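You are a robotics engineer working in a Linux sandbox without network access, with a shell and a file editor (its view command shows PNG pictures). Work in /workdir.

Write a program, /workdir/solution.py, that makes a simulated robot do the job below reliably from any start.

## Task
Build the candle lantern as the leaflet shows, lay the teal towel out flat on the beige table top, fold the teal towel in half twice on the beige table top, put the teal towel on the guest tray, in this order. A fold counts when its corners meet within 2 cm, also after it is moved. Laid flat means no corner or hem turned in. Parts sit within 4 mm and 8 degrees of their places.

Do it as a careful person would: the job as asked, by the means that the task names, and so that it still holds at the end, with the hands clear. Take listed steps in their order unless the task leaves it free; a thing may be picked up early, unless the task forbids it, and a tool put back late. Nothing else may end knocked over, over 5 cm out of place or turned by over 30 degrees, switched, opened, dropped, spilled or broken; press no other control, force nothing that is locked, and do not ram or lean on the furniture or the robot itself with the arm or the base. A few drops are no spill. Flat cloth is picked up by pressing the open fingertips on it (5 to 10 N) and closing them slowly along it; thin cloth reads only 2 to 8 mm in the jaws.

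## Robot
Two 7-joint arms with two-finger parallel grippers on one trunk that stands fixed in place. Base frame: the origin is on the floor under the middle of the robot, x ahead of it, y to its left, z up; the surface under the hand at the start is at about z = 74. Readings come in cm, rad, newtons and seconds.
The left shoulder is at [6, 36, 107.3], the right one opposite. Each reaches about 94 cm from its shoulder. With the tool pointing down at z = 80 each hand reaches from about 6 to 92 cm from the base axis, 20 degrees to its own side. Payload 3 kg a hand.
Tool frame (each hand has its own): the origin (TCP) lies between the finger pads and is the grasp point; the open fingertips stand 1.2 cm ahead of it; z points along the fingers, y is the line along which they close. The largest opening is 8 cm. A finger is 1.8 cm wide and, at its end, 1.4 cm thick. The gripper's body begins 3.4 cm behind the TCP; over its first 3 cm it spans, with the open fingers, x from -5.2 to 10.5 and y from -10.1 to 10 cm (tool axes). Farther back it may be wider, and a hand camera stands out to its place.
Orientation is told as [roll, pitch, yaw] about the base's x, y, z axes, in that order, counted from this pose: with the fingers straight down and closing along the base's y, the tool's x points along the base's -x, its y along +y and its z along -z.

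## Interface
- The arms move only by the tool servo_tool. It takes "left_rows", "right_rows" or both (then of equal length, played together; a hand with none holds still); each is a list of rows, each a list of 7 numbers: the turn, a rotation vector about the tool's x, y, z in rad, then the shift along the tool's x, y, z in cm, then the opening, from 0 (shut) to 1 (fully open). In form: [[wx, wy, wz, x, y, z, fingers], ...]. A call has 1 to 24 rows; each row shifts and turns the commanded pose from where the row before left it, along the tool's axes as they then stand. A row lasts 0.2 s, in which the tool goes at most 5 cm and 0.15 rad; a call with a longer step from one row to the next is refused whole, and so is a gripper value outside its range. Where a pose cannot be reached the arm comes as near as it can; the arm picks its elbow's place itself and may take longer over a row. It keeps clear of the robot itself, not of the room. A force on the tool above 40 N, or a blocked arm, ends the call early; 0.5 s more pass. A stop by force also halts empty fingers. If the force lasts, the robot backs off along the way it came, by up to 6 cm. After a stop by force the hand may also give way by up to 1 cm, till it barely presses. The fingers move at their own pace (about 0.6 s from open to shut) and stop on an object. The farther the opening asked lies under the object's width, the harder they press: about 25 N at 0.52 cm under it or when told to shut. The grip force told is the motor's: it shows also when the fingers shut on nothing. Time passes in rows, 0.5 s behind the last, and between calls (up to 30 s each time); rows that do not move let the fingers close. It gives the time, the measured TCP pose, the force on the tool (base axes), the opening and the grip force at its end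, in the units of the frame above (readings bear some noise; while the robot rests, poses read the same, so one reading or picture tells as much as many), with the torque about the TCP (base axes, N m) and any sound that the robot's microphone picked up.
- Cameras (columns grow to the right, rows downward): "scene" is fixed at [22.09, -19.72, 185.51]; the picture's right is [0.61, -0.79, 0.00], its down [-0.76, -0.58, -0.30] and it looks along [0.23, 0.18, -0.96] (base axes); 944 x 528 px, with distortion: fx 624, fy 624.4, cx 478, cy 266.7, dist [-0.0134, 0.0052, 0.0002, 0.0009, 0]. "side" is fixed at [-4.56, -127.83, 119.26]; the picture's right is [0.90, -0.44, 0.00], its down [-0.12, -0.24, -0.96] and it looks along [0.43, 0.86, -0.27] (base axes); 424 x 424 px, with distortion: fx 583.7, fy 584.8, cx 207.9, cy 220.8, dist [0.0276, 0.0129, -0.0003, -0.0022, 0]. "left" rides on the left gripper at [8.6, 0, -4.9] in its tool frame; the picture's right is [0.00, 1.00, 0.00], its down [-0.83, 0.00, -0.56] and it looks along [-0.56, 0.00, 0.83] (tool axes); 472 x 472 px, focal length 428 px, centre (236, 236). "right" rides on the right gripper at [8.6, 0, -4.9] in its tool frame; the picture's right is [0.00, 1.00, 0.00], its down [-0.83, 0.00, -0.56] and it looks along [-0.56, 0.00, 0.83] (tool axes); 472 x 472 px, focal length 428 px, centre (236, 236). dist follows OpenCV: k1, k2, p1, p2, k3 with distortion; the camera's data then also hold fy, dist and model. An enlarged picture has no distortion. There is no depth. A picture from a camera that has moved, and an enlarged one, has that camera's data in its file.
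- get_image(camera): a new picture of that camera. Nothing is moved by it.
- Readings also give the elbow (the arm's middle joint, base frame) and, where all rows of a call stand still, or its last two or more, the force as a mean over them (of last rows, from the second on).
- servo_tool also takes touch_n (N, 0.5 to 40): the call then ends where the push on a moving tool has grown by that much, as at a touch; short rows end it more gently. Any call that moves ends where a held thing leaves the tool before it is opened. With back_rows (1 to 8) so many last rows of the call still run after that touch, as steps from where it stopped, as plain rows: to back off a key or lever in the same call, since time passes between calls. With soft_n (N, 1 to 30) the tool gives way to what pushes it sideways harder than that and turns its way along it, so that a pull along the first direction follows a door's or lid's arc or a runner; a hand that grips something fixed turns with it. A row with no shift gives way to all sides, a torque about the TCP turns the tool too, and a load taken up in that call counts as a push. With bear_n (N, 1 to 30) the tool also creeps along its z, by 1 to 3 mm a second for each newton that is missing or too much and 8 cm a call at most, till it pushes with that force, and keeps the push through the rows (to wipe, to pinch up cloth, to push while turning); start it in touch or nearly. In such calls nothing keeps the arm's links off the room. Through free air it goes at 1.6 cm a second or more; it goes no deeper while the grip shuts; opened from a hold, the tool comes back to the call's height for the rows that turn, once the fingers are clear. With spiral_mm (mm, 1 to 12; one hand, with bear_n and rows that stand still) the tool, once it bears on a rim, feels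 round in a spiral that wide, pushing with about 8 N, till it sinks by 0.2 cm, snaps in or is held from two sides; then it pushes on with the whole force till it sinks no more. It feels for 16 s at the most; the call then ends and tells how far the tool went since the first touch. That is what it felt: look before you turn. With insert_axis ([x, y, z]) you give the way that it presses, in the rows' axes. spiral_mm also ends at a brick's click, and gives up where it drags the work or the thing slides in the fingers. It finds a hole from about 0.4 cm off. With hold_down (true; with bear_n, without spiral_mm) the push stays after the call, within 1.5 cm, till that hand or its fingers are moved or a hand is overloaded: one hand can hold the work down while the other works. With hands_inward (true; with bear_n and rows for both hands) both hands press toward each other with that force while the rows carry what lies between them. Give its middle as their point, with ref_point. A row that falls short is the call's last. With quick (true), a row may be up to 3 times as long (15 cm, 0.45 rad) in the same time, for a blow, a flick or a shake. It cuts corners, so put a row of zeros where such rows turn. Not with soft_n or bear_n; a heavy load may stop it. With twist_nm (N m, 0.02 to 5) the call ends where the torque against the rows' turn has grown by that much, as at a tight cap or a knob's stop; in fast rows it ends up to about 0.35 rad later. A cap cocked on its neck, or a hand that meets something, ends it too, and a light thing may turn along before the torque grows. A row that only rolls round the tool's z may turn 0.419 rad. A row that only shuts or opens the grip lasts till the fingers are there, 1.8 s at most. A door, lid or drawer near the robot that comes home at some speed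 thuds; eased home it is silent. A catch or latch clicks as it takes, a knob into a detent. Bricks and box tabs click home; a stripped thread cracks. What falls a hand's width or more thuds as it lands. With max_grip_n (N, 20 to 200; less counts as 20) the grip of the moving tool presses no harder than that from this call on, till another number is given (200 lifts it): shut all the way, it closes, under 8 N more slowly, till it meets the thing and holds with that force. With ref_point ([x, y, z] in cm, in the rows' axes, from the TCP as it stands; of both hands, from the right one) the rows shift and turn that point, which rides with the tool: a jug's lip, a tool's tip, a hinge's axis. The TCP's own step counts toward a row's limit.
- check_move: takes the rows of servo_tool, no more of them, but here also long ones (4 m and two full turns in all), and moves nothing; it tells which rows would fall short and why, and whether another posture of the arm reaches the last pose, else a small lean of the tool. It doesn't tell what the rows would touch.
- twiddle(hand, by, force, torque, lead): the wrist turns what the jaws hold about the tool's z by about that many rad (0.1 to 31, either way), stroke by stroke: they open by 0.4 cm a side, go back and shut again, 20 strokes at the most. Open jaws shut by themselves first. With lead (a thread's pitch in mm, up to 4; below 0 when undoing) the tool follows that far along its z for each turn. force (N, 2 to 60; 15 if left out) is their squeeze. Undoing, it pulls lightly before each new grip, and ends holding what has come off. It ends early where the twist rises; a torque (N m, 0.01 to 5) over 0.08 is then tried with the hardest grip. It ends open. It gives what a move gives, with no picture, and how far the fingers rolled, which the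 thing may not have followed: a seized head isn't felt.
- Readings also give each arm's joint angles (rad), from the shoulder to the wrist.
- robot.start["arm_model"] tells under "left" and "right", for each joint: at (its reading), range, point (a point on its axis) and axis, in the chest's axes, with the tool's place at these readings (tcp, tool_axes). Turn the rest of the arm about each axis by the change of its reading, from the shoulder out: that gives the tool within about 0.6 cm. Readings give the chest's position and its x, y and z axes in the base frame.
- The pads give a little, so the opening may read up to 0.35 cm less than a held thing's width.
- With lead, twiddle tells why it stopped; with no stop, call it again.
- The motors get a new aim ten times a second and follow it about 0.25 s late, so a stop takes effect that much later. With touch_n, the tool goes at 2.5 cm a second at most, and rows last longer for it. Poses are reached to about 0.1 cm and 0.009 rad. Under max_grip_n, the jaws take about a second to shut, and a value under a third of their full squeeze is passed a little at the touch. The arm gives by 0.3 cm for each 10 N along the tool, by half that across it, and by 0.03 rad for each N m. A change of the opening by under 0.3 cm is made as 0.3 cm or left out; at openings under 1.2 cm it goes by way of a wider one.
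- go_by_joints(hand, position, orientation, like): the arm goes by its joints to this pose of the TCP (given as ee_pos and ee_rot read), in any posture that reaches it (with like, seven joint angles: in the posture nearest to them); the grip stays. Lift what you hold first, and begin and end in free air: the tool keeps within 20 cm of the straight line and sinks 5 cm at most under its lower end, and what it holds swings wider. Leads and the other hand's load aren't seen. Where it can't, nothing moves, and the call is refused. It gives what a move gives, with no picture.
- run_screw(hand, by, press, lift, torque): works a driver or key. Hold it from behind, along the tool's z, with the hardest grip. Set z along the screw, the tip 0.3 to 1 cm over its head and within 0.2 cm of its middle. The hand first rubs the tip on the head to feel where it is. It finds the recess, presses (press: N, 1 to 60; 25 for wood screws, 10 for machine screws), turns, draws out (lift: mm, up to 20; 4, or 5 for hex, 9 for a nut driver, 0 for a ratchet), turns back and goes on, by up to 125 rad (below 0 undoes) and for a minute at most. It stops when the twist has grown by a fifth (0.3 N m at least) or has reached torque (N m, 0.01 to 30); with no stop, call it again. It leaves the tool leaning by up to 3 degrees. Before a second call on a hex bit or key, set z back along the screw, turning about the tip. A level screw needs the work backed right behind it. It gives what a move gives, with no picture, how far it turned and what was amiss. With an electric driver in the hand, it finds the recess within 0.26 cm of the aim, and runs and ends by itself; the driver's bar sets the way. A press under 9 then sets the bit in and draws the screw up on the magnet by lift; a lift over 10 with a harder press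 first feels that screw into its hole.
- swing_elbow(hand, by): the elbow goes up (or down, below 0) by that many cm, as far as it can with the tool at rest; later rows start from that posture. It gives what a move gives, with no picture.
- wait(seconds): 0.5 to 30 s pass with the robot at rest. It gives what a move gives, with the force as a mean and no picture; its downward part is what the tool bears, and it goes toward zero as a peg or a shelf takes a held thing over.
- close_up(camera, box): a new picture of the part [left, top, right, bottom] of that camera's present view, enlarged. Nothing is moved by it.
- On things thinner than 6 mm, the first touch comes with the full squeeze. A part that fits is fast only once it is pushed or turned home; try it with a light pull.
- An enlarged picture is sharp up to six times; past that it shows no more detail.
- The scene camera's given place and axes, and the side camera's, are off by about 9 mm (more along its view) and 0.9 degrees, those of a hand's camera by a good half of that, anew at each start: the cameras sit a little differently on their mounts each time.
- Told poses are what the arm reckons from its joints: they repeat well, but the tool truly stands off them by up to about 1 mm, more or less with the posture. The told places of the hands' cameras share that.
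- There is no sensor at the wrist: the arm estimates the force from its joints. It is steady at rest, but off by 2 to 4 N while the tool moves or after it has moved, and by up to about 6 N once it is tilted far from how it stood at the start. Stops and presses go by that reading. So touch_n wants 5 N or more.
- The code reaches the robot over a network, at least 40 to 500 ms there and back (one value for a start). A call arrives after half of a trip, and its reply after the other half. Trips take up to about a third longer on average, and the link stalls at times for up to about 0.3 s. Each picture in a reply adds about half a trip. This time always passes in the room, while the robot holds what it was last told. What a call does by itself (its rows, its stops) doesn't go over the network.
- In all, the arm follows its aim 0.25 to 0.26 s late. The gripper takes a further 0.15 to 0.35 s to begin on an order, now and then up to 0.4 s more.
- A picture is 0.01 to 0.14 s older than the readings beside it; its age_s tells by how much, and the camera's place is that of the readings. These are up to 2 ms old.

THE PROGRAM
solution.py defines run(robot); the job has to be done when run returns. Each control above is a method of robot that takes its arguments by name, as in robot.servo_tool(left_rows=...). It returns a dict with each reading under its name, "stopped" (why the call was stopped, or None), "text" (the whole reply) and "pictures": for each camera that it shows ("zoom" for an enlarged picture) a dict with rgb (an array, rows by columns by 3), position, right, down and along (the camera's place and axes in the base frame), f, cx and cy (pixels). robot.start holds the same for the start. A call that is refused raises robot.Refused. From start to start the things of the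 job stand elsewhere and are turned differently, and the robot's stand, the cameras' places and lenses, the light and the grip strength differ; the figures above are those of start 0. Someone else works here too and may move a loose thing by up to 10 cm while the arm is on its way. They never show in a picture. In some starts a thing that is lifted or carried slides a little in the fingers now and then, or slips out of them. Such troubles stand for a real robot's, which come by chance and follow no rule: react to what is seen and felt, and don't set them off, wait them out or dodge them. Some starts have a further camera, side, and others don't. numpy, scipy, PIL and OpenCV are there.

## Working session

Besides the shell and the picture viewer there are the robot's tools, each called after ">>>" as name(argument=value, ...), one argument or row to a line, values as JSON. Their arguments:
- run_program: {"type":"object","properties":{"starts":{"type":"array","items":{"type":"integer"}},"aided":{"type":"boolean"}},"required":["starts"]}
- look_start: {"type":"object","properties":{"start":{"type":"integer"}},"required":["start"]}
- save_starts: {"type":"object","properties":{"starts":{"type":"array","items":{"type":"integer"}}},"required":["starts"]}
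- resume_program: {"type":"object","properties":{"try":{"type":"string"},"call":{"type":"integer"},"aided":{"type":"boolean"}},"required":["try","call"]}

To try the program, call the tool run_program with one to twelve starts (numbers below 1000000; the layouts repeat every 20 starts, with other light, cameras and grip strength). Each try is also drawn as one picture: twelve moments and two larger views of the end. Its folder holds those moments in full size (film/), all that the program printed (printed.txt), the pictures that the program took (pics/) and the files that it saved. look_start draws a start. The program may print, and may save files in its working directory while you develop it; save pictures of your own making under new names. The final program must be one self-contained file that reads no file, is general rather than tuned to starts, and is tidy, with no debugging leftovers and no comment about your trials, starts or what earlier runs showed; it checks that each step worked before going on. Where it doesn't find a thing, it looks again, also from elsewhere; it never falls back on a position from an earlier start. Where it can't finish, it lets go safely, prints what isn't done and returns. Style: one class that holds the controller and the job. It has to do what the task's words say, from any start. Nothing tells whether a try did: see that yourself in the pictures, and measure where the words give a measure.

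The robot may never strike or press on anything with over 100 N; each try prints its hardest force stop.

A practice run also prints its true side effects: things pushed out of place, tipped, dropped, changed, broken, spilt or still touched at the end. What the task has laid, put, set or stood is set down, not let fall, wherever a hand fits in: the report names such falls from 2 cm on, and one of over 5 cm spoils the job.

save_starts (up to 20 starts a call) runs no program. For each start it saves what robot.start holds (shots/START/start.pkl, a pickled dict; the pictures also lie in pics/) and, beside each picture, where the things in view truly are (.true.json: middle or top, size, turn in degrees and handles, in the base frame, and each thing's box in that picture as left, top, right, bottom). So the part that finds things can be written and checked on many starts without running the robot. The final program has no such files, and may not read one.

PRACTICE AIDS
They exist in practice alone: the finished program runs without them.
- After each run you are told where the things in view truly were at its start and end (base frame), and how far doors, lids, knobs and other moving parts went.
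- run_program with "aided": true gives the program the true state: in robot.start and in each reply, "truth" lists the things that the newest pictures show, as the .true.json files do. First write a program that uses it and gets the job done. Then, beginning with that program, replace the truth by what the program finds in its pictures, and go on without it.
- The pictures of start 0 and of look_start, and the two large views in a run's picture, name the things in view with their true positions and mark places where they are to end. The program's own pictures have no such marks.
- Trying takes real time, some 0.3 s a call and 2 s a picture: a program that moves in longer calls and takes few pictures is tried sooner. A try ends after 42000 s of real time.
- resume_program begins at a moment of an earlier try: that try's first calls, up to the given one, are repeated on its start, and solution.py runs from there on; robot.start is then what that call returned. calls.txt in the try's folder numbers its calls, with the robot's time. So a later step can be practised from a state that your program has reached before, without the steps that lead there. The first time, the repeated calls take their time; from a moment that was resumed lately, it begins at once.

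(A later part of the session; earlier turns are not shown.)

>>> run_program(
  starts=[592,593,594,595,596,597,598,599,700,701,702,703],
)

```text
start 592: the program ran to its end; ended at 881 s after 343 calls; force stops 0; side effects: none; picture: runs/069_start592/film.png
truly, at the start (base frame, cm): brass candle cup middle [50.3, 28.3, 75.1], turned -128.0 degrees; votive candle middle [53.5, 47.0, 76.7], turned 121.0 degrees; amber glass chimney middle [62.3, 39.9, 78.2], turned 136.0 degrees; teal towel middle [60.5, -1.6, 76.0], its own corners [[54.4, 1.8, 74.3], [64.3, 10.9, 74.8], [69.2, -14.7, 74.3], [48.2, -5.3, 74.6]], 30% lying open; beige table top top [68.4, -4.0, 74.0], turned -90.0 degrees; guest tray top [51.9, -38.5, 74.6], turned -90.0 degrees; guest tray middle [55.4, -38.5, 75.1], turned -90.0 degrees; leaflet middle [86.6, -6.3, 87.3], turned -84.0 degrees
truly, at the end (base frame, cm): brass candle cup middle [69.0, -38.6, 75.7], turned -129.0 degrees; votive candle middle [69.1, -38.6, 77.7], turned 133.0 degrees; amber glass chimney middle [68.9, -38.6, 79.2], turned 135.0 degrees; teal towel middle [51.1, -38.9, 75.9], its own corners [[61.4, -31.5, 75.5], [61.2, -30.7, 75.9], [61.3, -32.0, 77.1], [61.1, -31.7, 74.9]], 25% lying open; beige table top top [68.4, -4.0, 74.0], turned -90.0 degrees; guest tray top [51.8, -38.5, 74.6], turned -90.0 degrees; guest tray middle [55.4, -38.5, 75.1], turned -90.0 degrees
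The cup stands in its seat.
The candle stands in its seat.
The chimney stands in its seat.
The towel lies flat, 44.8 by 30.6 cm.
The folded towel's corners meet within 1.3 cm.
The folded towel's corners meet within 1.4 cm.
Done: the lantern is built and the folded towel lies on the tray.

start 593: the program ran to its end; ended at 608 s after 282 calls; force stops 0; side effects: none; picture: runs/069_start593/film.png
truly, at the start (base frame, cm): brass candle cup middle [51.8, 30.7, 75.1], turned 145.0 degrees; votive candle middle [63.9, 39.0, 76.7], turned -90.0 degrees; amber glass chimney middle [66.3, 54.0, 78.2], turned -74.0 degrees; teal towel middle [73.6, -1.9, 76.1], its own corners [[69.1, 3.1, 74.3], [79.7, 10.4, 75.8], [79.8, -11.1, 74.3], [61.0, -4.3, 77.3]], 29% lying open; beige table top top [78.4, 1.0, 74.0], turned -90.0 degrees; guest tray top [61.9, -33.5, 74.6], turned -90.0 degrees; guest tray middle [65.4, -33.5, 75.1], turned -90.0 degrees
truly, at the end (base frame, cm): brass candle cup middle [79.0, -33.4, 75.7], turned 144.0 degrees; votive candle middle [79.0, -33.4, 77.7], turned -124.0 degrees; amber glass chimney middle [79.0, -33.3, 79.2], turned -74.0 degrees; teal towel middle [61.1, -33.6, 75.9], its own corners [[71.1, -25.7, 75.5], [70.7, -24.8, 76.3], [70.6, -25.9, 76.8], [70.6, -26.0, 74.9]], 26% lying open; beige table top top [78.4, 1.0, 74.0], turned -90.0 degrees; guest tray top [61.9, -33.5, 74.6], turned -90.0 degrees; guest tray middle [65.4, -33.5, 75.1], turned -90.0 degrees
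The cup stands in its seat.
The candle stands in its seat.
The chimney stands in its seat.
The towel lies flat, 44.8 by 30.4 cm.
The folded towel's corners meet within 1.4 cm.
The folded towel's corners meet within 1.4 cm.
Done: the lantern is built and the folded towel lies on the tray.

start 594: the program ran to its end; ended at 927 s after 421 calls; force stops 0; side effects: none; picture: runs/069_start594/film.png
truly, at the start (base frame, cm): brass candle cup middle [54.3, 28.6, 75.1], turned -85.0 degrees; votive candle middle [71.6, 33.5, 76.7], turned 105.0 degrees; amber glass chimney middle [69.9, 23.5, 78.2], turned -22.0 degrees; teal towel middle [70.1, -18.7, 76.0], its own corners [[66.2, -13.2, 74.3], [80.2, -9.8, 75.0], [71.9, -34.6, 74.3], [56.8, -17.1, 77.0]], 30% lying open; beige table top top [78.4, -14.0, 74.0], turned -90.0 degrees; guest tray top [61.9, -48.5, 74.6], turned -90.0 degrees; guest tray middle [65.4, -48.5, 75.1], turned -90.0 degrees; leaflet middle [96.0, -10.1, 87.3], turned -90.0 degrees
truly, at the end (base frame, cm): 
The cup stands in its seat.
The candle stands in its seat.
Setback: stopped in row 9 (right hand): the held thing left the tool; the commanded pose is now the measured one
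Setback: the chimney is no longer where it was
Setback: the fingers missed the chimney
The chimney stands in its seat.
The towel lies flat, 44.8 by 30.0 cm.
The folded towel's corners meet within 1.4 cm.
The folded towel's corners meet within 1.2 cm.
Done: the lantern is built and the folded towel lies on the tray.

start 595: the simulator could not run this start; take another

start 596: the program ran to its end; ended at 607 s after 308 calls; force stops 0; side effects: none; picture: runs/069_start596/film.png
truly, at the start (base frame, cm): brass candle cup middle [41.3, 46.2, 75.1], turned 93.0 degrees; votive candle middle [58.3, 35.6, 76.7], turned -162.0 degrees; amber glass chimney middle [39.0, 28.6, 78.2], turned -161.0 degrees; teal towel middle [64.4, -5.8, 76.1], its own corners [[58.0, -3.8, 74.3], [65.6, 7.1, 75.2], [75.4, -17.2, 74.3], [53.6, -10.0, 75.3]], 28% lying open; beige table top top [68.4, -4.0, 74.0], turned -90.0 degrees; guest tray top [51.9, -38.5, 74.6], turned -90.0 degrees; guest tray middle [55.4, -38.5, 75.1], turned -90.0 degrees; leaflet middle [87.6, 14.5, 87.3], turned -84.0 degrees
truly, at the end (base frame, cm): brass candle cup middle [69.1, -38.5, 75.7], turned 108.0 degrees; votive candle middle [69.2, -38.5, 77.7], turned -151.0 degrees; amber glass chimney middle [69.2, -38.4, 79.2], turned -164.0 degrees; teal towel middle [51.7, -38.9, 75.9], its own corners [[61.3, -30.3, 76.5], [61.0, -30.6, 75.8], [61.0, -30.9, 74.9], [60.8, -31.1, 77.0]], 26% lying open; beige table top top [68.4, -4.0, 74.0], turned -90.0 degrees; guest tray top [52.0, -38.5, 74.6], turned -90.0 degrees; guest tray middle [55.6, -38.5, 75.1], turned -90.0 degrees
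The cup stands in its seat.
Setback: the candle is no longer where it was
The candle stands in its seat.
The chimney stands in its seat.
The towel lies flat, 44.7 by 30.4 cm.
The folded towel's corners meet within 1.3 cm.
The folded towel's corners meet within 1.0 cm.
Done: the lantern is built and the folded towel lies on the tray.

start 597: the program ran to its end; ended at 652 s after 291 calls; force stops 0; side effects: none; picture: runs/069_start597/film.png
truly, at the start (base frame, cm): brass candle cup middle [71.8, 50.3, 75.1], turned -157.0 degrees; votive candle middle [49.8, 44.0, 76.7], turned 103.0 degrees; amber glass chimney middle [73.6, 34.1, 78.2], turned 46.0 degrees; teal towel middle [58.8, 0.0, 75.9], its own corners [[55.2, 6.3, 74.3], [69.2, 8.4, 75.6], [58.8, -14.1, 74.3], [43.2, -1.9, 74.3]], 31% lying open; beige table top top [68.4, 1.0, 74.0], turned -90.0 degrees; guest tray top [51.9, -33.5, 74.6], turned -90.0 degrees; guest tray middle [55.4, -33.5, 75.1], turned -90.0 degrees
truly, at the end (base frame, cm): brass candle cup middle [68.9, -33.6, 75.7], turned -167.0 degrees; votive candle middle [68.9, -33.6, 77.7], turned 103.0 degrees; amber glass chimney middle [69.0, -33.6, 79.2], turned 79.0 degrees; teal towel middle [51.6, -34.0, 76.0], its own corners [[60.9, -25.6, 76.4], [61.3, -25.6, 75.5], [61.4, -26.1, 74.9], [60.8, -26.7, 76.8]], 25% lying open; beige table top top [68.4, 1.0, 74.0], turned -90.0 degrees; guest tray top [51.9, -33.5, 74.6], turned -90.0 degrees; guest tray middle [55.4, -33.5, 75.1], turned -90.0 degrees
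The cup stands in its seat.
The candle stands in its seat.
The chimney stands in its seat.
The towel lies flat, 44.7 by 30.4 cm.
The folded towel's corners meet within 1.4 cm.
The folded towel's corners meet within 1.6 cm.
Done: the lantern is built and the folded towel lies on the tray.

start 598: the program ran to its end; ended at 643 s after 304 calls; force stops 0; side effects: none; picture: runs/069_start598/film.png
truly, at the start (base frame, cm): brass candle cup middle [45.7, 14.0, 75.1], turned 26.0 degrees; votive candle middle [77.5, 14.0, 76.7], turned 110.0 degrees; amber glass chimney middle [68.1, 30.9, 78.2], turned -30.0 degrees; teal towel middle [64.9, -14.2, 76.1], its own corners [[61.0, -8.5, 74.3], [74.8, -5.3, 75.4], [67.1, -28.9, 74.3], [53.9, -10.4, 75.0]], 28% lying open; beige table top top [73.4, -14.0, 74.0], turned -90.0 degrees; guest tray top [56.9, -48.5, 74.6], turned -90.0 degrees; guest tray middle [60.4, -48.5, 75.1], turned -90.0 degrees; leaflet middle [93.0, -2.0, 87.3], turned -86.0 degrees
truly, at the end (base frame, cm): brass candle cup middle [73.9, -48.4, 75.7], turned 25.0 degrees; votive candle middle [73.9, -48.3, 77.7], turned 110.0 degrees; amber glass chimney middle [73.9, -48.3, 79.2], turned -30.0 degrees; teal towel middle [56.7, -47.9, 76.0], its own corners [[67.7, -41.7, 75.8], [67.6, -40.9, 76.6], [67.1, -41.6, 77.0], [67.2, -41.8, 75.0]], 24% lying open; beige table top top [73.4, -14.0, 74.0], turned -90.0 degrees; guest tray top [57.0, -48.5, 74.6], turned -90.0 degrees; guest tray middle [60.5, -48.5, 75.1], turned -90.0 degrees
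The cup stands in its seat.
The candle stands in its seat.
The chimney stands in its seat.
The towel lies flat, 44.6 by 30.3 cm.
The folded towel's corners meet within 1.2 cm.
The folded towel's corners meet within 1.2 cm.
Done: the lantern is built and the folded towel lies on the tray.

start 599: the program ran to its end; ended at 637 s after 272 calls; force stops 0; side effects: none; picture: runs/069_start599/film.png
truly, at the start (base frame, cm): brass candle cup middle [56.5, 21.8, 75.1], turned -158.0 degrees; votive candle middle [41.8, 36.8, 76.7], turned 57.0 degrees; amber glass chimney middle [40.5, 22.6, 78.2], turned -159.0 degrees; teal towel middle [54.9, -3.2, 76.2], its own corners [[48.2, -1.8, 74.3], [55.8, 9.7, 75.1], [65.3, -12.2, 74.3], [44.5, -7.7, 75.3]], 27% lying open; beige table top top [63.4, -9.0, 74.0], turned -90.0 degrees; guest tray top [46.9, -43.5, 74.6], turned -90.0 degrees; leaflet middle [77.7, -0.1, 87.3], turned -102.0 degrees; guest tray middle [50.4, -43.5, 75.1], turned -90.0 degrees
truly, at the end (base frame, cm): brass candle cup middle [64.0, -43.6, 75.7], turned 165.0 degrees; votive candle middle [64.0, -43.7, 77.7], turned 11.0 degrees; amber glass chimney middle [64.0, -43.7, 79.2], turned -160.0 degrees; teal towel middle [46.3, -43.7, 75.9], its own corners [[56.2, -36.5, 75.4], [56.6, -35.9, 76.0], [56.2, -36.8, 77.2], [55.9, -36.3, 74.9]], 25% lying open; beige table top top [63.4, -9.0, 74.0], turned -90.0 degrees; guest tray top [46.9, -43.5, 74.6], turned -90.0 degrees; guest tray middle [50.4, -43.5, 75.1], turned -90.0 degrees
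The cup stands in its seat.
The candle stands in its seat.
The chimney stands in its seat.
The towel lies flat, 44.8 by 30.1 cm.
The folded towel's corners meet within 1.6 cm.
The folded towel's corners meet within 1.3 cm.
Done: the lantern is built and the folded towel lies on the tray.

start 700: the program ran to its end; ended at 632 s after 302 calls; force stops 0; side effects: none; picture: runs/069_start700/film.png
truly, at the start (base frame, cm): brass candle cup middle [47.4, 36.3, 75.1], turned 120.0 degrees; votive candle middle [33.4, 17.6, 76.7], turned 42.0 degrees; amber glass chimney middle [50.2, 21.9, 78.2], turned -113.0 degrees; teal towel middle [50.0, -12.5, 76.1], its own corners [[43.2, -10.2, 74.3], [52.0, 0.4, 75.0], [60.7, -22.1, 74.3], [38.8, -16.4, 75.2]], 27% lying open; beige table top top [63.4, -14.0, 74.0], turned -90.0 degrees; guest tray top [46.9, -48.5, 74.6], turned -90.0 degrees; guest tray middle [50.4, -48.5, 75.1], turned -90.0 degrees; leaflet middle [84.0, 0.4, 87.3], turned -92.0 degrees
truly, at the end (base frame, cm): brass candle cup middle [63.8, -48.7, 75.7], turned 167.0 degrees; votive candle middle [63.8, -48.8, 77.7], turned 44.0 degrees; amber glass chimney middle [63.8, -48.8, 79.2], turned -111.0 degrees; teal towel middle [46.4, -48.7, 75.8], its own corners [[55.9, -39.9, 76.5], [55.6, -40.3, 75.0], [55.0, -39.9, 74.9], [55.4, -40.6, 77.2]], 26% lying open; beige table top top [63.4, -14.0, 74.0], turned -90.0 degrees; guest tray top [46.8, -48.6, 74.6], turned -90.0 degrees; guest tray middle [50.3, -48.6, 75.1], turned -90.0 degrees
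The cup stands in its seat.
The candle stands in its seat.
The chimney stands in its seat.
Setback: the towel lies out of reach
The towel lies flat, 44.8 by 30.1 cm.
The folded towel's corners meet within 1.3 cm.
The folded towel's corners meet within 1.3 cm.
Done: the lantern is built and the folded towel lies on the tray.

start 701: the program ran to its end; ended at 615 s after 307 calls; force stops 0; side effects: none; picture: runs/069_start701/film.png
truly, at the start (base frame, cm): brass candle cup middle [36.4, 31.9, 75.1], turned 126.0 degrees; votive candle middle [48.8, 30.5, 76.7], turned -69.0 degrees; amber glass chimney middle [63.9, 37.5, 78.2], turned 77.0 degrees; teal towel middle [49.1, -7.9, 76.0], its own corners [[45.3, -1.7, 74.3], [59.5, 0.4, 74.8], [49.2, -21.9, 74.3], [38.0, -3.1, 75.2]], 29% lying open; beige table top top [63.4, -9.0, 74.0], turned -90.0 degrees; guest tray top [46.9, -43.5, 74.6], turned -90.0 degrees; leaflet middle [81.0, 9.8, 87.3], turned -75.0 degrees; guest tray middle [50.4, -43.5, 75.1], turned -90.0 degrees
truly, at the end (base frame, cm): brass candle cup middle [64.0, -43.4, 75.7], turned 127.0 degrees; votive candle middle [64.1, -43.3, 77.7], turned -68.0 degrees; amber glass chimney middle [64.1, -43.4, 79.2], turned 77.0 degrees; teal towel middle [46.1, -42.3, 75.9], its own corners [[56.3, -34.8, 76.1], [56.8, -35.5, 75.7], [56.1, -35.1, 74.9], [56.0, -35.2, 76.7]], 25% lying open; beige table top top [63.4, -9.0, 74.0], turned -90.0 degrees; guest tray top [46.9, -43.5, 74.6], turned -90.0 degrees; guest tray middle [50.4, -43.5, 75.1], turned -90.0 degrees
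The cup stands in its seat.
The candle stands in its seat.
The chimney stands in its seat.
The towel lies flat, 44.9 by 30.0 cm.
The folded towel's corners meet within 1.7 cm.
The folded towel's corners meet within 1.1 cm.
Done: the lantern is built and the folded towel lies on the tray.

start 702: the program ran to its end; ended at 794 s after 356 calls; force stops 0; side effects: none; picture: runs/069_start702/film.png
truly, at the start (base frame, cm): brass candle cup middle [40.6, 36.3, 75.1], turned -168.0 degrees; votive candle middle [52.4, 40.1, 76.7], turned -110.0 degrees; amber glass chimney middle [54.3, 27.2, 78.2], turned 126.0 degrees; teal towel middle [45.5, -5.3, 76.0], its own corners [[39.1, -2.6, 74.3], [48.8, 7.3, 74.8], [53.6, -18.0, 74.3], [35.5, -8.2, 76.0]], 29% lying open; beige table top top [58.4, -4.0, 74.0], turned -90.0 degrees; guest tray top [41.9, -38.5, 74.6], turned -90.0 degrees; guest tray middle [45.4, -38.5, 75.1], turned -90.0 degrees; leaflet middle [75.9, 7.2, 87.3], turned -103.0 degrees
truly, at the end (base frame, cm): brass candle cup middle [59.0, -38.5, 75.7], turned -167.0 degrees; votive candle middle [59.1, -38.5, 77.7], turned -63.0 degrees; amber glass chimney middle [59.0, -38.6, 79.2], turned 127.0 degrees; teal towel middle [40.9, -38.9, 75.9], its own corners [[50.1, -29.7, 75.9], [50.8, -30.5, 75.6], [50.4, -30.9, 74.9], [49.9, -30.3, 77.1]], 25% lying open; beige table top top [58.4, -4.0, 74.0], turned -90.0 degrees; guest tray top [41.9, -38.5, 74.6], turned -90.0 degrees; guest tray middle [45.4, -38.5, 75.1], turned -90.0 degrees
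The cup stands in its seat.
Setback: stopped in row 9 (right hand): the held thing left the tool; the commanded pose is now the measured one
The candle stands in its seat.
Setback: the chimney is no longer where it was
The chimney stands in its seat.
The towel lies flat, 45.0 by 30.2 cm.
The folded towel's corners meet within 1.3 cm.
The folded towel's corners meet within 1.2 cm.
Done: the lantern is built and the folded towel lies on the tray.

start 703: the program ran to its end; ended at 747 s after 341 calls; force stops 0; side effects: none; picture: runs/069_start703/film.png
truly, at the start (base frame, cm): brass candle cup middle [50.6, 40.7, 75.1], turned 177.0 degrees; votive candle middle [66.4, 25.8, 76.7], turned 173.0 degrees; amber glass chimney middle [48.2, 25.6, 78.2], turned -119.0 degrees; teal towel middle [63.6, -11.4, 76.0], its own corners [[57.9, -7.9, 74.3], [67.7, 1.0, 74.7], [70.8, -23.5, 74.3], [51.0, -14.4, 74.6]], 28% lying open; beige table top top [73.4, -9.0, 74.0], turned -90.0 degrees; guest tray top [56.9, -43.5, 74.6], turned -90.0 degrees; guest tray middle [60.4, -43.5, 75.1], turned -90.0 degrees; leaflet middle [85.2, 3.0, 87.3], turned -91.0 degrees
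truly, at the end (base frame, cm): brass candle cup middle [74.0, -43.4, 75.7], turned -169.0 degrees; votive candle middle [74.1, -43.4, 77.7], turned 172.0 degrees; amber glass chimney middle [74.1, -43.3, 79.2], turned 66.0 degrees; teal towel middle [55.9, -42.6, 75.9], its own corners [[66.4, -34.8, 75.9], [66.8, -35.9, 75.5], [66.2, -36.0, 74.9], [65.8, -35.4, 77.2]], 26% lying open; beige table top top [73.4, -9.0, 74.0], turned -90.0 degrees; guest tray top [56.9, -43.5, 74.6], turned -90.0 degrees; guest tray middle [60.4, -43.5, 75.1], turned -90.0 degrees
Setback: the cup is no longer where it was
The cup stands in its seat.
The candle stands in its seat.
Setback: stopped in row 9 (left hand): the held thing left the tool; the commanded pose is now the measured one
Setback: the chimney is no longer where it was
The chimney stands in its seat.
The towel lies flat, 44.8 by 30.3 cm.
The folded towel's corners meet within 1.4 cm.
The folded towel's corners meet within 1.2 cm.
Done: the lantern is built and the folded towel lies on the tray.
```

```bash
cd /workdir && python3 - <<'EOF'
import itertools,math
K={592:([[61.4,-31.5,75.5],[61.2,-30.7,75.9],[61.3,-32.0,77.1],[61.1,-31.7,74.9]],(69.0,-38.6),(69.1,-38.6),(68.9,-38.6),(55.4,-38.5)),
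593:([[71.1,-25.7,75.5],[70.7,-24.8,76.3],[70.6,-25.9,76.8],[70.6,-26.0,74.9]],(79.0,-33.4),(79.0,-33.4),(79.0,-33.3),(65.4,-33.5)),
596:([[61.3,-30.3,76.5],[61.0,-30.6,75.8],[61.0,-30.9,74.9],[60.8,-31.1,77.0]],(69.1,-38.5),(69.2,-38.5),(69.2,-38.4),(55.6,-38.5)),
597:([[60.9,-25.6,76.4],[61.3,-25.6,75.5],[61.4,-26.1,74.9],[60.8,-26.7,76.8]],(68.9,-33.6),(68.9,-33.6),(69.0,-33.6),(55.4,-33.5)),
598:([[67.7,-41.7,75.8],[67.6,-40.9,76.6],[67.1,-41.6,77.0],[67.2,-41.8,75.0]],(73.9,-48.4),(73.9,-48.3),(73.9,-48.3),(60.5,-48.5)),
599:([[56.2,-36.5,75.4],[56.6,-35.9,76.0],[56.2,-36.8,77.2],[55.9,-36.3,74.9]],(64.0,-43.6),(64.0,-43.7),(64.0,-43.7),(50.4,-43.5)),
700:([[55.9,-39.9,76.5],[55.6,-40.3,75.0],[55.0,-39.9,74.9],[55.4,-40.6,77.2]],(63.8,-48.7),(63.8,-48.8),(63.8,-48.8),(50.3,-48.6)),
701:([[56.3,-34.8,76.1],[56.8,-35.5,75.7],[56.1,-35.1,74.9],[56.0,-35.2,76.7]],(64.0,-43.4),(64.1,-43.3),(64.1,-43.4),(50.4,-43.5)),
702:([[50.1,-29.7,75.9],[50.8,-30.5,75.6],[50.4,-30.9,74.9],[49.9,-30.3,77.1]],(59.0,-38.5),(59.1,-38.5),(59.0,-38.6),(45.4,-38.5)),
703:([[66.4,-34.8,75.9],[66.8,-35.9,75.5],[66.2,-36.0,74.9],[65.8,-35.4,77.2]],(74.0,-43.4),(74.1,-43.4),(74.1,-43.3),(60.4,-43.5))}
for s,(k,cup,can,chi,t) in K.items():
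    p=(t[0]+13.5,t[1]); z=[c[2] for c in k]
    print(s,'xy %.2f'%max(math.dist(a[:2],b[:2]) for a,b in itertools.combinations(k,2)),'3d %.2f'%max(math.dist(a,b) for a,b in itertools.combinations(k,2)),'dz %.1f'%(max(z)-min(z)),'parts off pocket',*['%.2f'%math.dist(p,q) for q in(cup,can,chi)])
EOF
ls runs | grep ^069; ls runs/069_start595 2>/dev/null; cat runs/069_start595/printed.txt 2>/dev/null; tail -3 runs/069_start595/calls.txt 2>/dev/null | cut -c1-200; ls runs/069_start594 runs/069_start594/film;  ls runs/069_start594/pics | grep png | tail -4
```

```text
592 xy 1.30 3d 2.23 dz 2.2 parts off pocket 0.14 0.22 0.10
593 xy 1.20 3d 1.90 dz 1.9 parts off pocket 0.14 0.14 0.22
596 xy 0.94 3d 2.12 dz 2.1 parts off pocket 0.00 0.10 0.14
597 xy 1.21 3d 2.08 dz 1.9 parts off pocket 0.10 0.10 0.14
598 xy 0.98 3d 2.01 dz 2.0 parts off pocket 0.14 0.22 0.22
599 xy 0.98 3d 2.37 dz 2.3 parts off pocket 0.14 0.22 0.22
700 xy 0.90 3d 2.44 dz 2.3 parts off pocket 0.10 0.20 0.20
701 xy 0.86 3d 1.81 dz 1.8 parts off pocket 0.14 0.28 0.22
702 xy 1.24 3d 2.33 dz 2.2 parts off pocket 0.10 0.20 0.14
703 xy 1.22 3d 2.41 dz 2.3 parts off pocket 0.14 0.22 0.28
069_start592
069_start593
069_start594
069_start595
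069_start596
069_start597
069_start598
069_start599
069_start700
069_start701
069_start702
069_start703
pics
printed.txt
solution.py
The cup stands in its seat.
The candle stands in its seat.
The chimney stands in its seat.
The towel lies flat, 44.6 by 30.3 cm.
Setback: the first fold is askew
Setback: the towel slipped out of the fingers
The towel lies flat, 44.8 by 30.3 cm.
Setback: the towel's corners lie 3.4 cm apart
The towel lies flat, 45.0 by 30.2 cm.
The folded towel's corners meet within 1.4 cm.
The folded towel's corners meet within 1.3 cm.
Done: the lantern is built and the folded towel lies on the tray.
runs/069_start594:
calls.txt
film
film.png
pics
printed.txt
solution.py

runs/069_start594/film:
00_0s.png
01_36s.png
02_72s.png
03_100s.png
04_156s.png
05_218s.png
06_306s.png
07_430s.png
08_589s.png
09_692s.png
10_815s.png
11_927s.png
454_right.png
464_right.png
471_right.png
473_right.png
```

View /workdir/runs/069_start594/film.png

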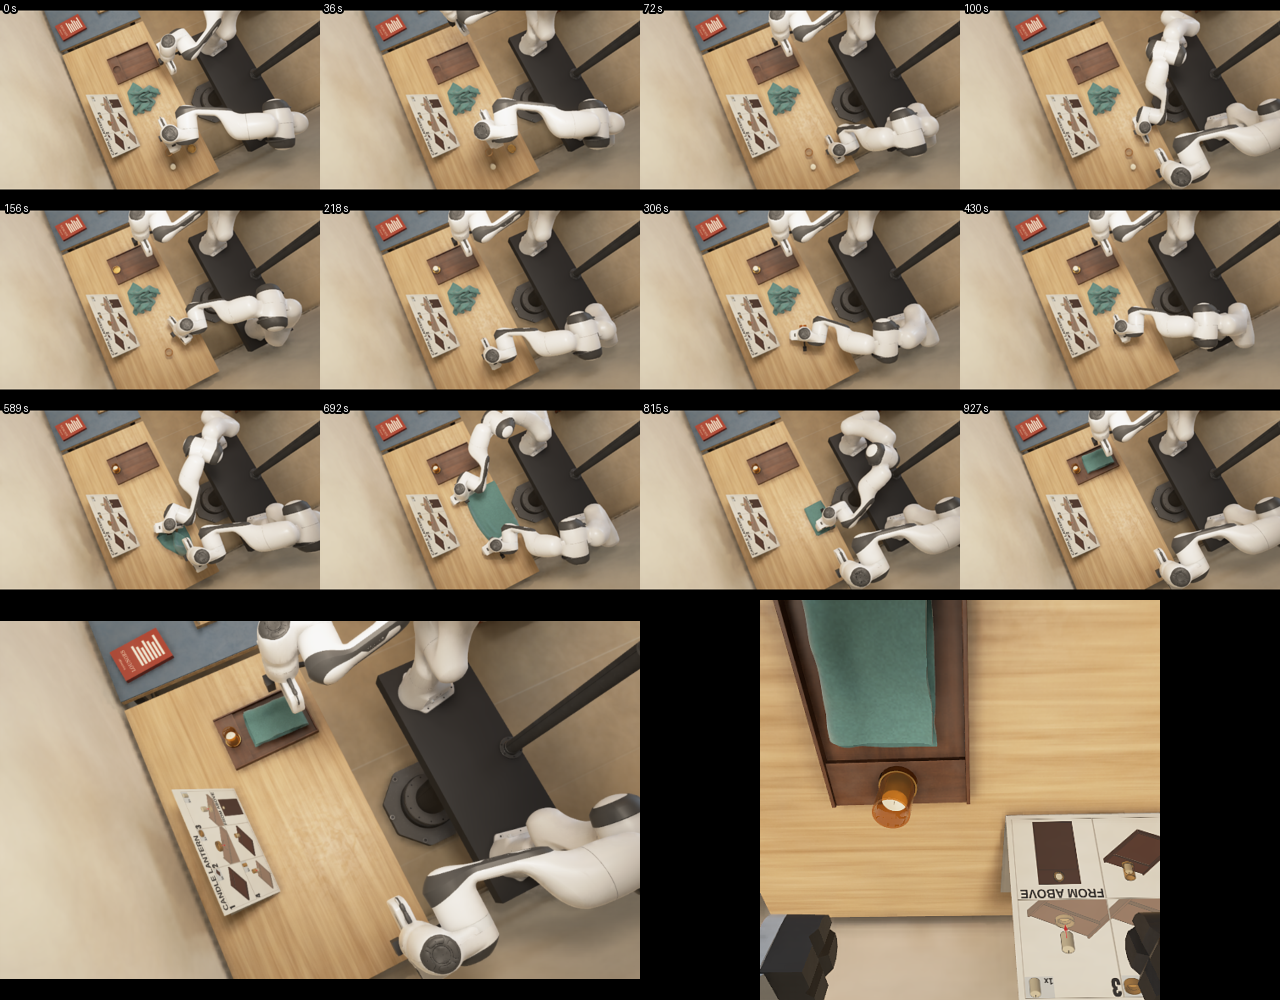

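```bash
cd /workdir && cmp src/main_v16.py solution.py && echo same
```

```text
same
```

>>> run_program(
  starts=[704,705,706,707,708,709,710,711,712,713,714,715],
)

```text
start 704: the program ran to its end; ended at 652 s after 297 calls; force stops 0; side effects: none; picture: runs/070_start704/film.png
truly, at the start (base frame, cm): brass candle cup middle [37.7, 37.5, 75.1], turned -103.0 degrees; votive candle middle [43.4, 45.9, 76.7], turned -49.0 degrees; amber glass chimney middle [55.9, 36.2, 78.2], turned 3.0 degrees; teal towel middle [41.7, 2.3, 76.0], its own corners [[37.0, 6.9, 74.3], [49.7, 12.5, 74.7], [45.3, -13.3, 74.3], [30.0, 3.9, 74.8]], 29% lying open; beige table top top [58.4, 1.0, 74.0], turned -90.0 degrees; guest tray top [41.9, -33.5, 74.6], turned -90.0 degrees; leaflet middle [76.2, 13.8, 87.3], turned -96.0 degrees; guest tray middle [45.4, -33.5, 75.1], turned -90.0 degrees
truly, at the end (base frame, cm): brass candle cup middle [59.1, -33.6, 75.7], turned -148.0 degrees; votive candle middle [59.1, -33.7, 77.7], turned -48.0 degrees; amber glass chimney middle [59.1, -33.6, 79.2], turned 4.0 degrees; teal towel middle [41.4, -32.6, 75.9], its own corners [[51.1, -24.4, 75.5], [51.1, -23.6, 76.0], [51.2, -24.6, 76.8], [50.5, -24.5, 74.9]], 26% lying open; beige table top top [58.4, 1.0, 74.0], turned -90.0 degrees; guest tray top [42.0, -33.4, 74.6], turned -90.0 degrees; guest tray middle [45.5, -33.4, 75.1], turned -90.0 degrees
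The cup stands in its seat.
The candle stands in its seat.
The chimney stands in its seat.
The towel lies flat, 45.0 by 30.0 cm.
The folded towel's corners meet within 1.2 cm.
The folded towel's corners meet within 1.3 cm.
Done: the lantern is built and the folded towel lies on the tray.

start 705: the program ran to its end; ended at 830 s after 387 calls; force stops 0; side effects: none; picture: runs/070_start705/film.png
truly, at the start (base frame, cm): brass candle cup middle [53.2, 52.3, 75.1], turned 73.0 degrees; votive candle middle [55.9, 35.4, 76.7], turned -8.0 degrees; amber glass chimney middle [45.7, 32.8, 78.2], turned -49.0 degrees; teal towel middle [61.1, -0.5, 75.9], its own corners [[54.0, 1.8, 74.3], [62.8, 13.3, 75.3], [72.0, -10.6, 74.3], [52.0, -15.5, 74.3]], 33% lying open; beige table top top [73.4, -4.0, 74.0], turned -90.0 degrees; guest tray top [56.9, -38.5, 74.6], turned -90.0 degrees; guest tray middle [60.4, -38.5, 75.1], turned -90.0 degrees; leaflet middle [89.9, -3.2, 87.3], turned -93.0 degrees
truly, at the end (base frame, cm): brass candle cup middle [74.0, -38.6, 75.7], turned -18.0 degrees; votive candle middle [74.1, -38.6, 77.7], turned -9.0 degrees; amber glass chimney middle [74.0, -38.6, 79.2], turned -49.0 degrees; teal towel middle [56.3, -38.5, 75.9], its own corners [[66.9, -31.3, 75.6], [66.4, -30.4, 75.8], [66.3, -31.3, 76.6], [66.3, -31.3, 75.0]], 25% lying open; beige table top top [73.4, -4.0, 74.0], turned -90.0 degrees; guest tray top [56.9, -38.5, 74.6], turned -90.0 degrees; guest tray middle [60.4, -38.5, 75.1], turned -90.0 degrees
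The cup stands in its seat.
The candle stands in its seat.
The chimney stands in its seat.
The towel lies flat, 44.6 by 30.3 cm.
Setback: the towel slipped out of the fingers
The towel lies flat, 44.6 by 30.4 cm.
The folded towel's corners meet within 1.5 cm.
The folded towel's corners meet within 1.2 cm.
Done: the lantern is built and the folded towel lies on the tray.

start 706: the program ran to its end; ended at 822 s after 361 calls; force stops 0; side effects: none; picture: runs/070_start706/film.png
truly, at the start (base frame, cm): brass candle cup middle [65.6, 37.3, 75.1], turned 106.0 degrees; votive candle middle [69.2, 21.6, 76.7], turned 121.0 degrees; amber glass chimney middle [48.1, 29.2, 78.2], turned 104.0 degrees; teal towel middle [63.7, 0.0, 76.1], its own corners [[60.2, 6.1, 74.3], [74.1, 8.2, 75.3], [62.6, -13.5, 74.3], [52.6, 4.2, 74.4]], 27% lying open; beige table top top [73.4, -4.0, 74.0], turned -90.0 degrees; guest tray top [56.9, -38.5, 74.6], turned -90.0 degrees; guest tray middle [60.4, -38.5, 75.1], turned -90.0 degrees
truly, at the end (base frame, cm): brass candle cup middle [75.6, -37.9, 75.7], turned 108.0 degrees; votive candle middle [75.6, -38.0, 77.7], turned 121.0 degrees; amber glass chimney middle [75.7, -37.9, 79.2], turned 105.0 degrees; teal towel middle [58.0, -37.4, 75.9], its own corners [[66.6, -27.7, 75.8], [67.8, -28.8, 75.5], [66.8, -28.9, 74.9], [66.6, -28.8, 77.4]], 26% lying open; beige table top top [73.4, -4.0, 74.0], turned -90.0 degrees; guest tray top [58.6, -37.7, 74.6], turned -90.0 degrees; guest tray middle [62.1, -37.8, 75.1], turned -90.0 degrees
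Setback: the cup does not go into its seat
The cup stands in its seat.
The candle stands in its seat.
The chimney stands in its seat.
The towel lies flat, 45.0 by 30.4 cm.
The folded towel's corners meet within 1.8 cm.
The folded towel's corners meet within 1.8 cm.
Done: the lantern is built and the folded towel lies on the tray.

start 707: the program ran to its end; ended at 780 s after 336 calls; force stops 0; side effects: none; picture: runs/070_start707/film.png
truly, at the start (base frame, cm): brass candle cup middle [59.7, 17.0, 75.1], turned -93.0 degrees; votive candle middle [41.7, 44.0, 76.7], turned 171.0 degrees; amber glass chimney middle [46.7, 36.1, 78.2], turned 180.0 degrees; teal towel middle [53.8, -9.6, 75.9], its own corners [[49.5, -3.7, 74.3], [62.4, 0.8, 76.3], [55.7, -24.1, 74.3], [37.8, -14.4, 74.3]], 31% lying open; beige table top top [68.4, -4.0, 74.0], turned -90.0 degrees; guest tray top [51.9, -38.5, 74.6], turned -90.0 degrees; guest tray middle [55.4, -38.5, 75.1], turned -90.0 degrees; leaflet middle [87.8, -5.0, 87.3], turned -91.0 degrees
truly, at the end (base frame, cm): brass candle cup middle [68.9, -38.4, 75.7], turned -93.0 degrees; votive candle middle [69.0, -38.5, 77.7], turned -132.0 degrees; amber glass chimney middle [69.0, -38.5, 79.2], turned 180.0 degrees; teal towel middle [51.5, -37.5, 75.8], its own corners [[62.7, -31.6, 75.5], [62.5, -30.6, 76.0], [62.2, -31.4, 76.7], [62.4, -31.9, 74.9]], 26% lying open; beige table top top [68.4, -4.0, 74.0], turned -90.0 degrees; guest tray top [51.9, -38.5, 74.6], turned -90.0 degrees; guest tray middle [55.4, -38.5, 75.1], turned -90.0 degrees
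The cup stands in its seat.
The candle stands in its seat.
The chimney stands in its seat.
The towel lies flat, 44.7 by 30.1 cm.
The folded towel's corners meet within 1.4 cm.
The folded towel's corners meet within 1.3 cm.
Done: the lantern is built and the folded towel lies on the tray.

start 708: the program ran to its end; ended at 564 s after 289 calls; force stops 0; side effects: none; picture: runs/070_start708/film.png
truly, at the start (base frame, cm): brass candle cup middle [31.5, 19.7, 75.1], turned 111.0 degrees; votive candle middle [56.5, 39.4, 76.7], turned -72.0 degrees; amber glass chimney middle [45.5, 51.8, 78.2], turned -46.0 degrees; teal towel middle [45.7, 2.8, 75.9], its own corners [[39.6, 6.0, 74.3], [48.4, 15.5, 74.8], [53.3, -9.6, 74.3], [33.1, -0.5, 75.0]], 29% lying open; beige table top top [58.4, 1.0, 74.0], turned -90.0 degrees; guest tray top [41.9, -33.5, 74.6], turned -90.0 degrees; guest tray middle [45.4, -33.5, 75.1], turned -90.0 degrees; leaflet middle [77.2, 6.5, 87.3], turned -101.0 degrees
truly, at the end (base frame, cm): brass candle cup middle [59.0, -33.4, 75.7], turned 112.0 degrees; votive candle middle [59.0, -33.3, 77.7], turned -64.0 degrees; amber glass chimney middle [59.0, -33.3, 79.2], turned -45.0 degrees; teal towel middle [40.7, -33.1, 75.9], its own corners [[50.1, -24.2, 76.4], [50.2, -24.9, 75.5], [49.6, -25.0, 74.9], [50.1, -24.9, 76.9]], 25% lying open; beige table top top [58.4, 1.0, 74.0], turned -90.0 degrees; guest tray top [41.9, -33.5, 74.6], turned -90.0 degrees; guest tray middle [45.4, -33.5, 75.1], turned -90.0 degrees
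The cup stands in its seat.
Setback: the candle is no longer where it was
The candle stands in its seat.
The chimney stands in its seat.
The towel lies flat, 44.7 by 30.6 cm.
The folded towel's corners meet within 1.7 cm.
The folded towel's corners meet within 1.6 cm.
Done: the lantern is built and the folded towel lies on the tray.

start 709: the program ran to its end; ended at 799 s after 332 calls; force stops 0; side effects: none; picture: runs/070_start709/film.png
truly, at the start (base frame, cm): brass candle cup middle [56.5, 41.6, 75.1], turned 63.0 degrees; votive candle middle [57.9, 30.3, 76.7], turned 9.0 degrees; amber glass chimney middle [69.7, 27.4, 78.2], turned -159.0 degrees; teal towel middle [54.2, -8.4, 76.1], its own corners [[47.6, -5.0, 74.3], [57.6, 4.5, 75.0], [61.8, -19.8, 74.3], [43.4, -10.6, 75.7]], 29% lying open; beige table top top [68.4, -9.0, 74.0], turned -90.0 degrees; guest tray top [51.9, -43.5, 74.6], turned -90.0 degrees; guest tray middle [55.4, -43.5, 75.1], turned -90.0 degrees; leaflet middle [80.8, -1.4, 87.3], turned -92.0 degrees
truly, at the end (base frame, cm): brass candle cup middle [69.0, -43.4, 75.7], turned 76.0 degrees; votive candle middle [69.1, -43.3, 77.7], turned 9.0 degrees; amber glass chimney middle [69.0, -43.3, 79.2], turned -160.0 degrees; teal towel middle [51.2, -42.8, 75.9], its own corners [[61.7, -35.5, 75.4], [61.1, -34.3, 75.8], [60.8, -35.1, 76.9], [61.2, -35.6, 74.9]], 26% lying open; beige table top top [68.4, -9.0, 74.0], turned -90.0 degrees; guest tray top [51.9, -43.5, 74.6], turned -90.0 degrees; guest tray middle [55.4, -43.5, 75.1], turned -90.0 degrees
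Setback: the cup is no longer where it was
The cup stands in its seat.
The candle stands in its seat.
The chimney stands in its seat.
The towel lies flat, 45.0 by 30.1 cm.
The folded towel's corners meet within 1.3 cm.
The folded towel's corners meet within 1.4 cm.
Done: the lantern is built and the folded towel lies on the tray.

start 710: the program ran to its end; ended at 597 s after 289 calls; force stops 0; side effects: none; picture: runs/070_start710/film.png
truly, at the start (base frame, cm): brass candle cup middle [50.5, 28.9, 75.1], turned -127.0 degrees; votive candle middle [41.0, 12.2, 76.7], turned 88.0 degrees; amber glass chimney middle [61.8, 31.3, 78.2], turned 113.0 degrees; teal towel middle [63.0, -11.5, 76.0], its own corners [[57.1, -7.6, 74.3], [67.6, 0.5, 74.9], [69.2, -24.4, 74.3], [50.4, -13.1, 75.1]], 28% lying open; beige table top top [68.4, -14.0, 74.0], turned -90.0 degrees; guest tray top [51.9, -48.5, 74.6], turned -90.0 degrees; guest tray middle [55.4, -48.5, 75.1], turned -90.0 degrees; leaflet middle [84.4, -2.3, 87.3], turned -86.0 degrees
truly, at the end (base frame, cm): brass candle cup middle [69.2, -48.1, 75.7], turned -128.0 degrees; votive candle middle [69.2, -48.0, 77.7], turned 85.0 degrees; amber glass chimney middle [69.2, -48.0, 79.2], turned 113.0 degrees; teal towel middle [51.4, -47.9, 75.9], its own corners [[62.5, -41.9, 75.7], [62.8, -41.2, 76.4], [62.4, -41.9, 76.9], [61.7, -42.2, 75.0]], 26% lying open; beige table top top [68.4, -14.0, 74.0], turned -90.0 degrees; guest tray top [52.1, -48.1, 74.6], turned -90.0 degrees; guest tray middle [55.6, -48.1, 75.1], turned -90.0 degrees
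The cup stands in its seat.
Setback: stopped in row 8 (right hand): the held thing left the tool; the commanded pose is now the measured one
The candle stands in its seat.
The chimney stands in its seat.
The towel lies flat, 44.8 by 30.3 cm.
The folded towel's corners meet within 1.8 cm.
The folded towel's corners meet within 1.2 cm.
Done: the lantern is built and the folded towel lies on the tray.

start 711: the program ran to its end; ended at 1493 s after 670 calls; force stops 0; side effects: none; picture: runs/070_start711/film.png
truly, at the start (base frame, cm): brass candle cup middle [45.2, 34.3, 75.1], turned 75.0 degrees; votive candle middle [57.8, 26.4, 76.7], turned -149.0 degrees; amber glass chimney middle [74.9, 35.7, 78.2], turned -176.0 degrees; teal towel middle [54.7, 2.2, 76.1], its own corners [[48.8, 5.8, 74.3], [58.1, 14.7, 74.6], [61.9, -9.7, 74.3], [43.1, 1.2, 74.8]], 28% lying open; beige table top top [68.4, 1.0, 74.0], turned -90.0 degrees; guest tray top [51.9, -33.5, 74.6], turned -90.0 degrees; guest tray middle [55.4, -33.5, 75.1], turned -90.0 degrees; leaflet middle [87.9, 5.2, 87.3], turned -85.0 degrees
truly, at the end (base frame, cm): brass candle cup middle [69.2, -33.4, 75.7], turned 95.0 degrees; votive candle middle [69.1, -33.3, 77.7], turned -136.0 degrees; amber glass chimney middle [69.2, -33.6, 79.2], turned -176.0 degrees; teal towel middle [51.1, -32.5, 75.9], its own corners [[60.8, -24.4, 75.4], [60.3, -23.2, 75.7], [59.9, -24.0, 76.6], [60.6, -24.6, 74.9]], 26% lying open; beige table top top [68.4, 1.0, 74.0], turned -90.0 degrees; guest tray top [52.0, -33.3, 74.6], turned -90.0 degrees; guest tray middle [55.6, -33.3, 75.1], turned -90.0 degrees
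The cup stands in its seat.
The candle stands in its seat.
The chimney stands in its seat.
The towel lies flat, 44.8 by 30.4 cm.
The folded towel's corners meet within 1.2 cm.
The folded towel's corners meet within 1.4 cm.
Setback: the folded towel's upper layers overhang the lower ones
The towel lies flat, 44.8 by 30.2 cm.
The folded towel's corners meet within 1.3 cm.
The folded towel's corners meet within 1.2 cm.
Done: the lantern is built and the folded towel lies on the tray.

start 712: the program ran to its end; ended at 738 s after 350 calls; force stops 0; side effects: none; picture: runs/070_start712/film.png
truly, at the start (base frame, cm): brass candle cup middle [50.3, 28.3, 75.1], turned -128.0 degrees; votive candle middle [53.5, 47.1, 76.7], turned 121.0 degrees; amber glass chimney middle [62.3, 39.9, 78.2], turned 136.0 degrees; teal towel middle [60.5, -1.6, 76.0], its own corners [[54.4, 1.8, 74.3], [64.3, 10.9, 74.8], [69.2, -14.7, 74.3], [48.2, -5.3, 74.6]], 30% lying open; beige table top top [68.4, -4.0, 74.0], turned -90.0 degrees; guest tray top [51.9, -38.5, 74.6], turned -90.0 degrees; leaflet middle [86.6, -6.3, 87.3], turned -84.0 degrees; guest tray middle [55.4, -38.5, 75.1], turned -90.0 degrees
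truly, at the end (base frame, cm): brass candle cup middle [68.8, -38.4, 75.7], turned -130.0 degrees; votive candle middle [68.9, -38.3, 77.7], turned 142.0 degrees; amber glass chimney middle [68.9, -38.4, 79.2], turned 136.0 degrees; teal towel middle [52.3, -39.0, 75.8], its own corners [[63.1, -31.8, 75.4], [62.5, -31.6, 76.0], [62.4, -32.4, 76.8], [62.6, -31.7, 74.9]], 25% lying open; beige table top top [68.4, -4.0, 74.0], turned -90.0 degrees; guest tray top [51.9, -38.5, 74.6], turned -90.0 degrees; guest tray middle [55.4, -38.5, 75.1], turned -90.0 degrees
The cup stands in its seat.
The candle stands in its seat.
The chimney stands in its seat.
Setback: stopped in row 8 (right hand): the held thing left the tool; the commanded pose is now the measured one
The towel lies flat, 44.6 by 30.3 cm.
The folded towel's corners meet within 1.5 cm.
The folded towel's corners meet within 1.1 cm.
Done: the lantern is built and the folded towel lies on the tray.

start 713: the program ran to its end; ended at 672 s after 301 calls; force stops 0; side effects: none; picture: runs/070_start713/film.png
truly, at the start (base frame, cm): brass candle cup middle [51.8, 30.7, 75.1], turned 145.0 degrees; votive candle middle [63.9, 39.0, 76.7], turned -90.0 degrees; amber glass chimney middle [66.3, 54.0, 78.2], turned -74.0 degrees; teal towel middle [73.6, -1.9, 76.1], its own corners [[69.1, 3.1, 74.3], [79.7, 10.4, 75.8], [79.8, -11.1, 74.3], [61.0, -4.3, 77.3]], 29% lying open; beige table top top [78.4, 1.0, 74.0], turned -90.0 degrees; guest tray top [61.9, -33.5, 74.6], turned -90.0 degrees; guest tray middle [65.4, -33.5, 75.1], turned -90.0 degrees; leaflet middle [90.8, 5.3, 87.3], turned -89.0 degrees
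truly, at the end (base frame, cm): brass candle cup middle [78.8, -33.4, 75.7], turned 139.0 degrees; votive candle middle [78.8, -33.3, 77.7], turned -126.0 degrees; amber glass chimney middle [79.0, -33.4, 79.2], turned -133.0 degrees; teal towel middle [61.4, -33.6, 75.9], its own corners [[71.8, -26.2, 75.6], [71.5, -25.7, 76.1], [71.5, -26.7, 76.7], [71.3, -26.2, 75.0]], 25% lying open; beige table top top [78.4, 1.0, 74.0], turned -90.0 degrees; guest tray top [61.9, -33.4, 74.6], turned -90.0 degrees; guest tray middle [65.4, -33.4, 75.1], turned -90.0 degrees
Setback: the cup is no longer where it was
The cup stands in its seat.
The candle stands in its seat.
The chimney stands in its seat.
The towel lies flat, 44.7 by 30.7 cm.
The folded towel's corners meet within 1.2 cm.
The folded towel's corners meet within 1.3 cm.
Done: the lantern is built and the folded towel lies on the tray.

start 714: the program ran to its end; ended at 686 s after 315 calls; force stops 0; side effects: none; picture: runs/070_start714/film.png
truly, at the start (base frame, cm): brass candle cup middle [54.2, 28.6, 75.1], turned -85.0 degrees; votive candle middle [71.6, 33.5, 76.7], turned 105.0 degrees; amber glass chimney middle [69.9, 23.5, 78.2], turned -22.0 degrees; teal towel middle [70.1, -18.7, 76.0], its own corners [[66.2, -13.2, 74.3], [80.2, -9.8, 75.0], [71.9, -34.5, 74.3], [56.8, -17.1, 77.0]], 30% lying open; beige table top top [78.4, -14.0, 74.0], turned -90.0 degrees; guest tray top [61.9, -48.5, 74.6], turned -90.0 degrees; guest tray middle [65.4, -48.5, 75.1], turned -90.0 degrees
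truly, at the end (base frame, cm): brass candle cup middle [78.8, -48.8, 75.7], turned -81.0 degrees; votive candle middle [78.8, -48.9, 77.7], turned -161.0 degrees; amber glass chimney middle [78.7, -48.9, 79.2], turned -17.0 degrees; teal towel middle [61.6, -47.4, 75.8], its own corners [[71.6, -39.7, 75.9], [72.6, -39.8, 76.3], [72.1, -40.7, 76.8], [71.3, -40.1, 75.2]], 26% lying open; beige table top top [78.4, -14.0, 74.0], turned -90.0 degrees; guest tray top [61.7, -48.6, 74.6], turned -90.0 degrees
The cup stands in its seat.
The candle stands in its seat.
The chimney stands in its seat.
The towel lies flat, 44.8 by 30.2 cm.
The folded towel's corners meet within 1.5 cm.
The folded towel's corners meet within 1.4 cm.
Done: the lantern is built and the folded towel lies on the tray.

start 715: the program ran to its end; ended at 1033 s after 453 calls; force stops 0; side effects: none; picture: runs/070_start715/film.png
truly, at the start (base frame, cm): brass candle cup middle [52.6, 32.7, 75.1], turned 36.0 degrees; votive candle middle [59.1, 41.0, 76.7], turned 94.0 degrees; amber glass chimney middle [72.5, 33.5, 78.2], turned -124.0 degrees; teal towel middle [56.8, -3.9, 75.9], its own corners [[50.5, -0.8, 74.3], [60.2, 9.0, 75.1], [65.2, -15.9, 74.3], [43.7, -15.6, 74.3]], 33% lying open; beige table top top [73.4, 1.0, 74.0], turned -90.0 degrees; guest tray top [56.9, -33.5, 74.6], turned -90.0 degrees; guest tray middle [60.4, -33.5, 75.1], turned -90.0 degrees; leaflet middle [91.1, -2.4, 87.3], turned -96.0 degrees
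truly, at the end (base frame, cm): brass candle cup middle [73.9, -33.7, 75.7], turned 3.0 degrees; votive candle middle [73.9, -33.8, 77.7], turned 94.0 degrees; amber glass chimney middle [73.9, -33.8, 79.2], turned -123.0 degrees; teal towel middle [56.3, -33.7, 75.9], its own corners [[66.9, -26.5, 75.5], [66.5, -25.6, 76.0], [66.7, -27.0, 76.7], [66.4, -26.9, 74.9]], 25% lying open; beige table top top [73.4, 1.0, 74.0], turned -90.0 degrees; guest tray top [56.9, -33.6, 74.6], turned -90.0 degrees; guest tray middle [60.4, -33.6, 75.1], turned -90.0 degrees
The cup stands in its seat.
The candle stands in its seat.
The chimney stands in its seat.
The towel lies flat, 44.6 by 30.3 cm.
Setback: the first fold is askew
The towel lies flat, 44.7 by 30.3 cm.
The folded towel's corners meet within 1.5 cm.
The folded towel's corners meet within 1.6 cm.
Done: the lantern is built and the folded towel lies on the tray.
```

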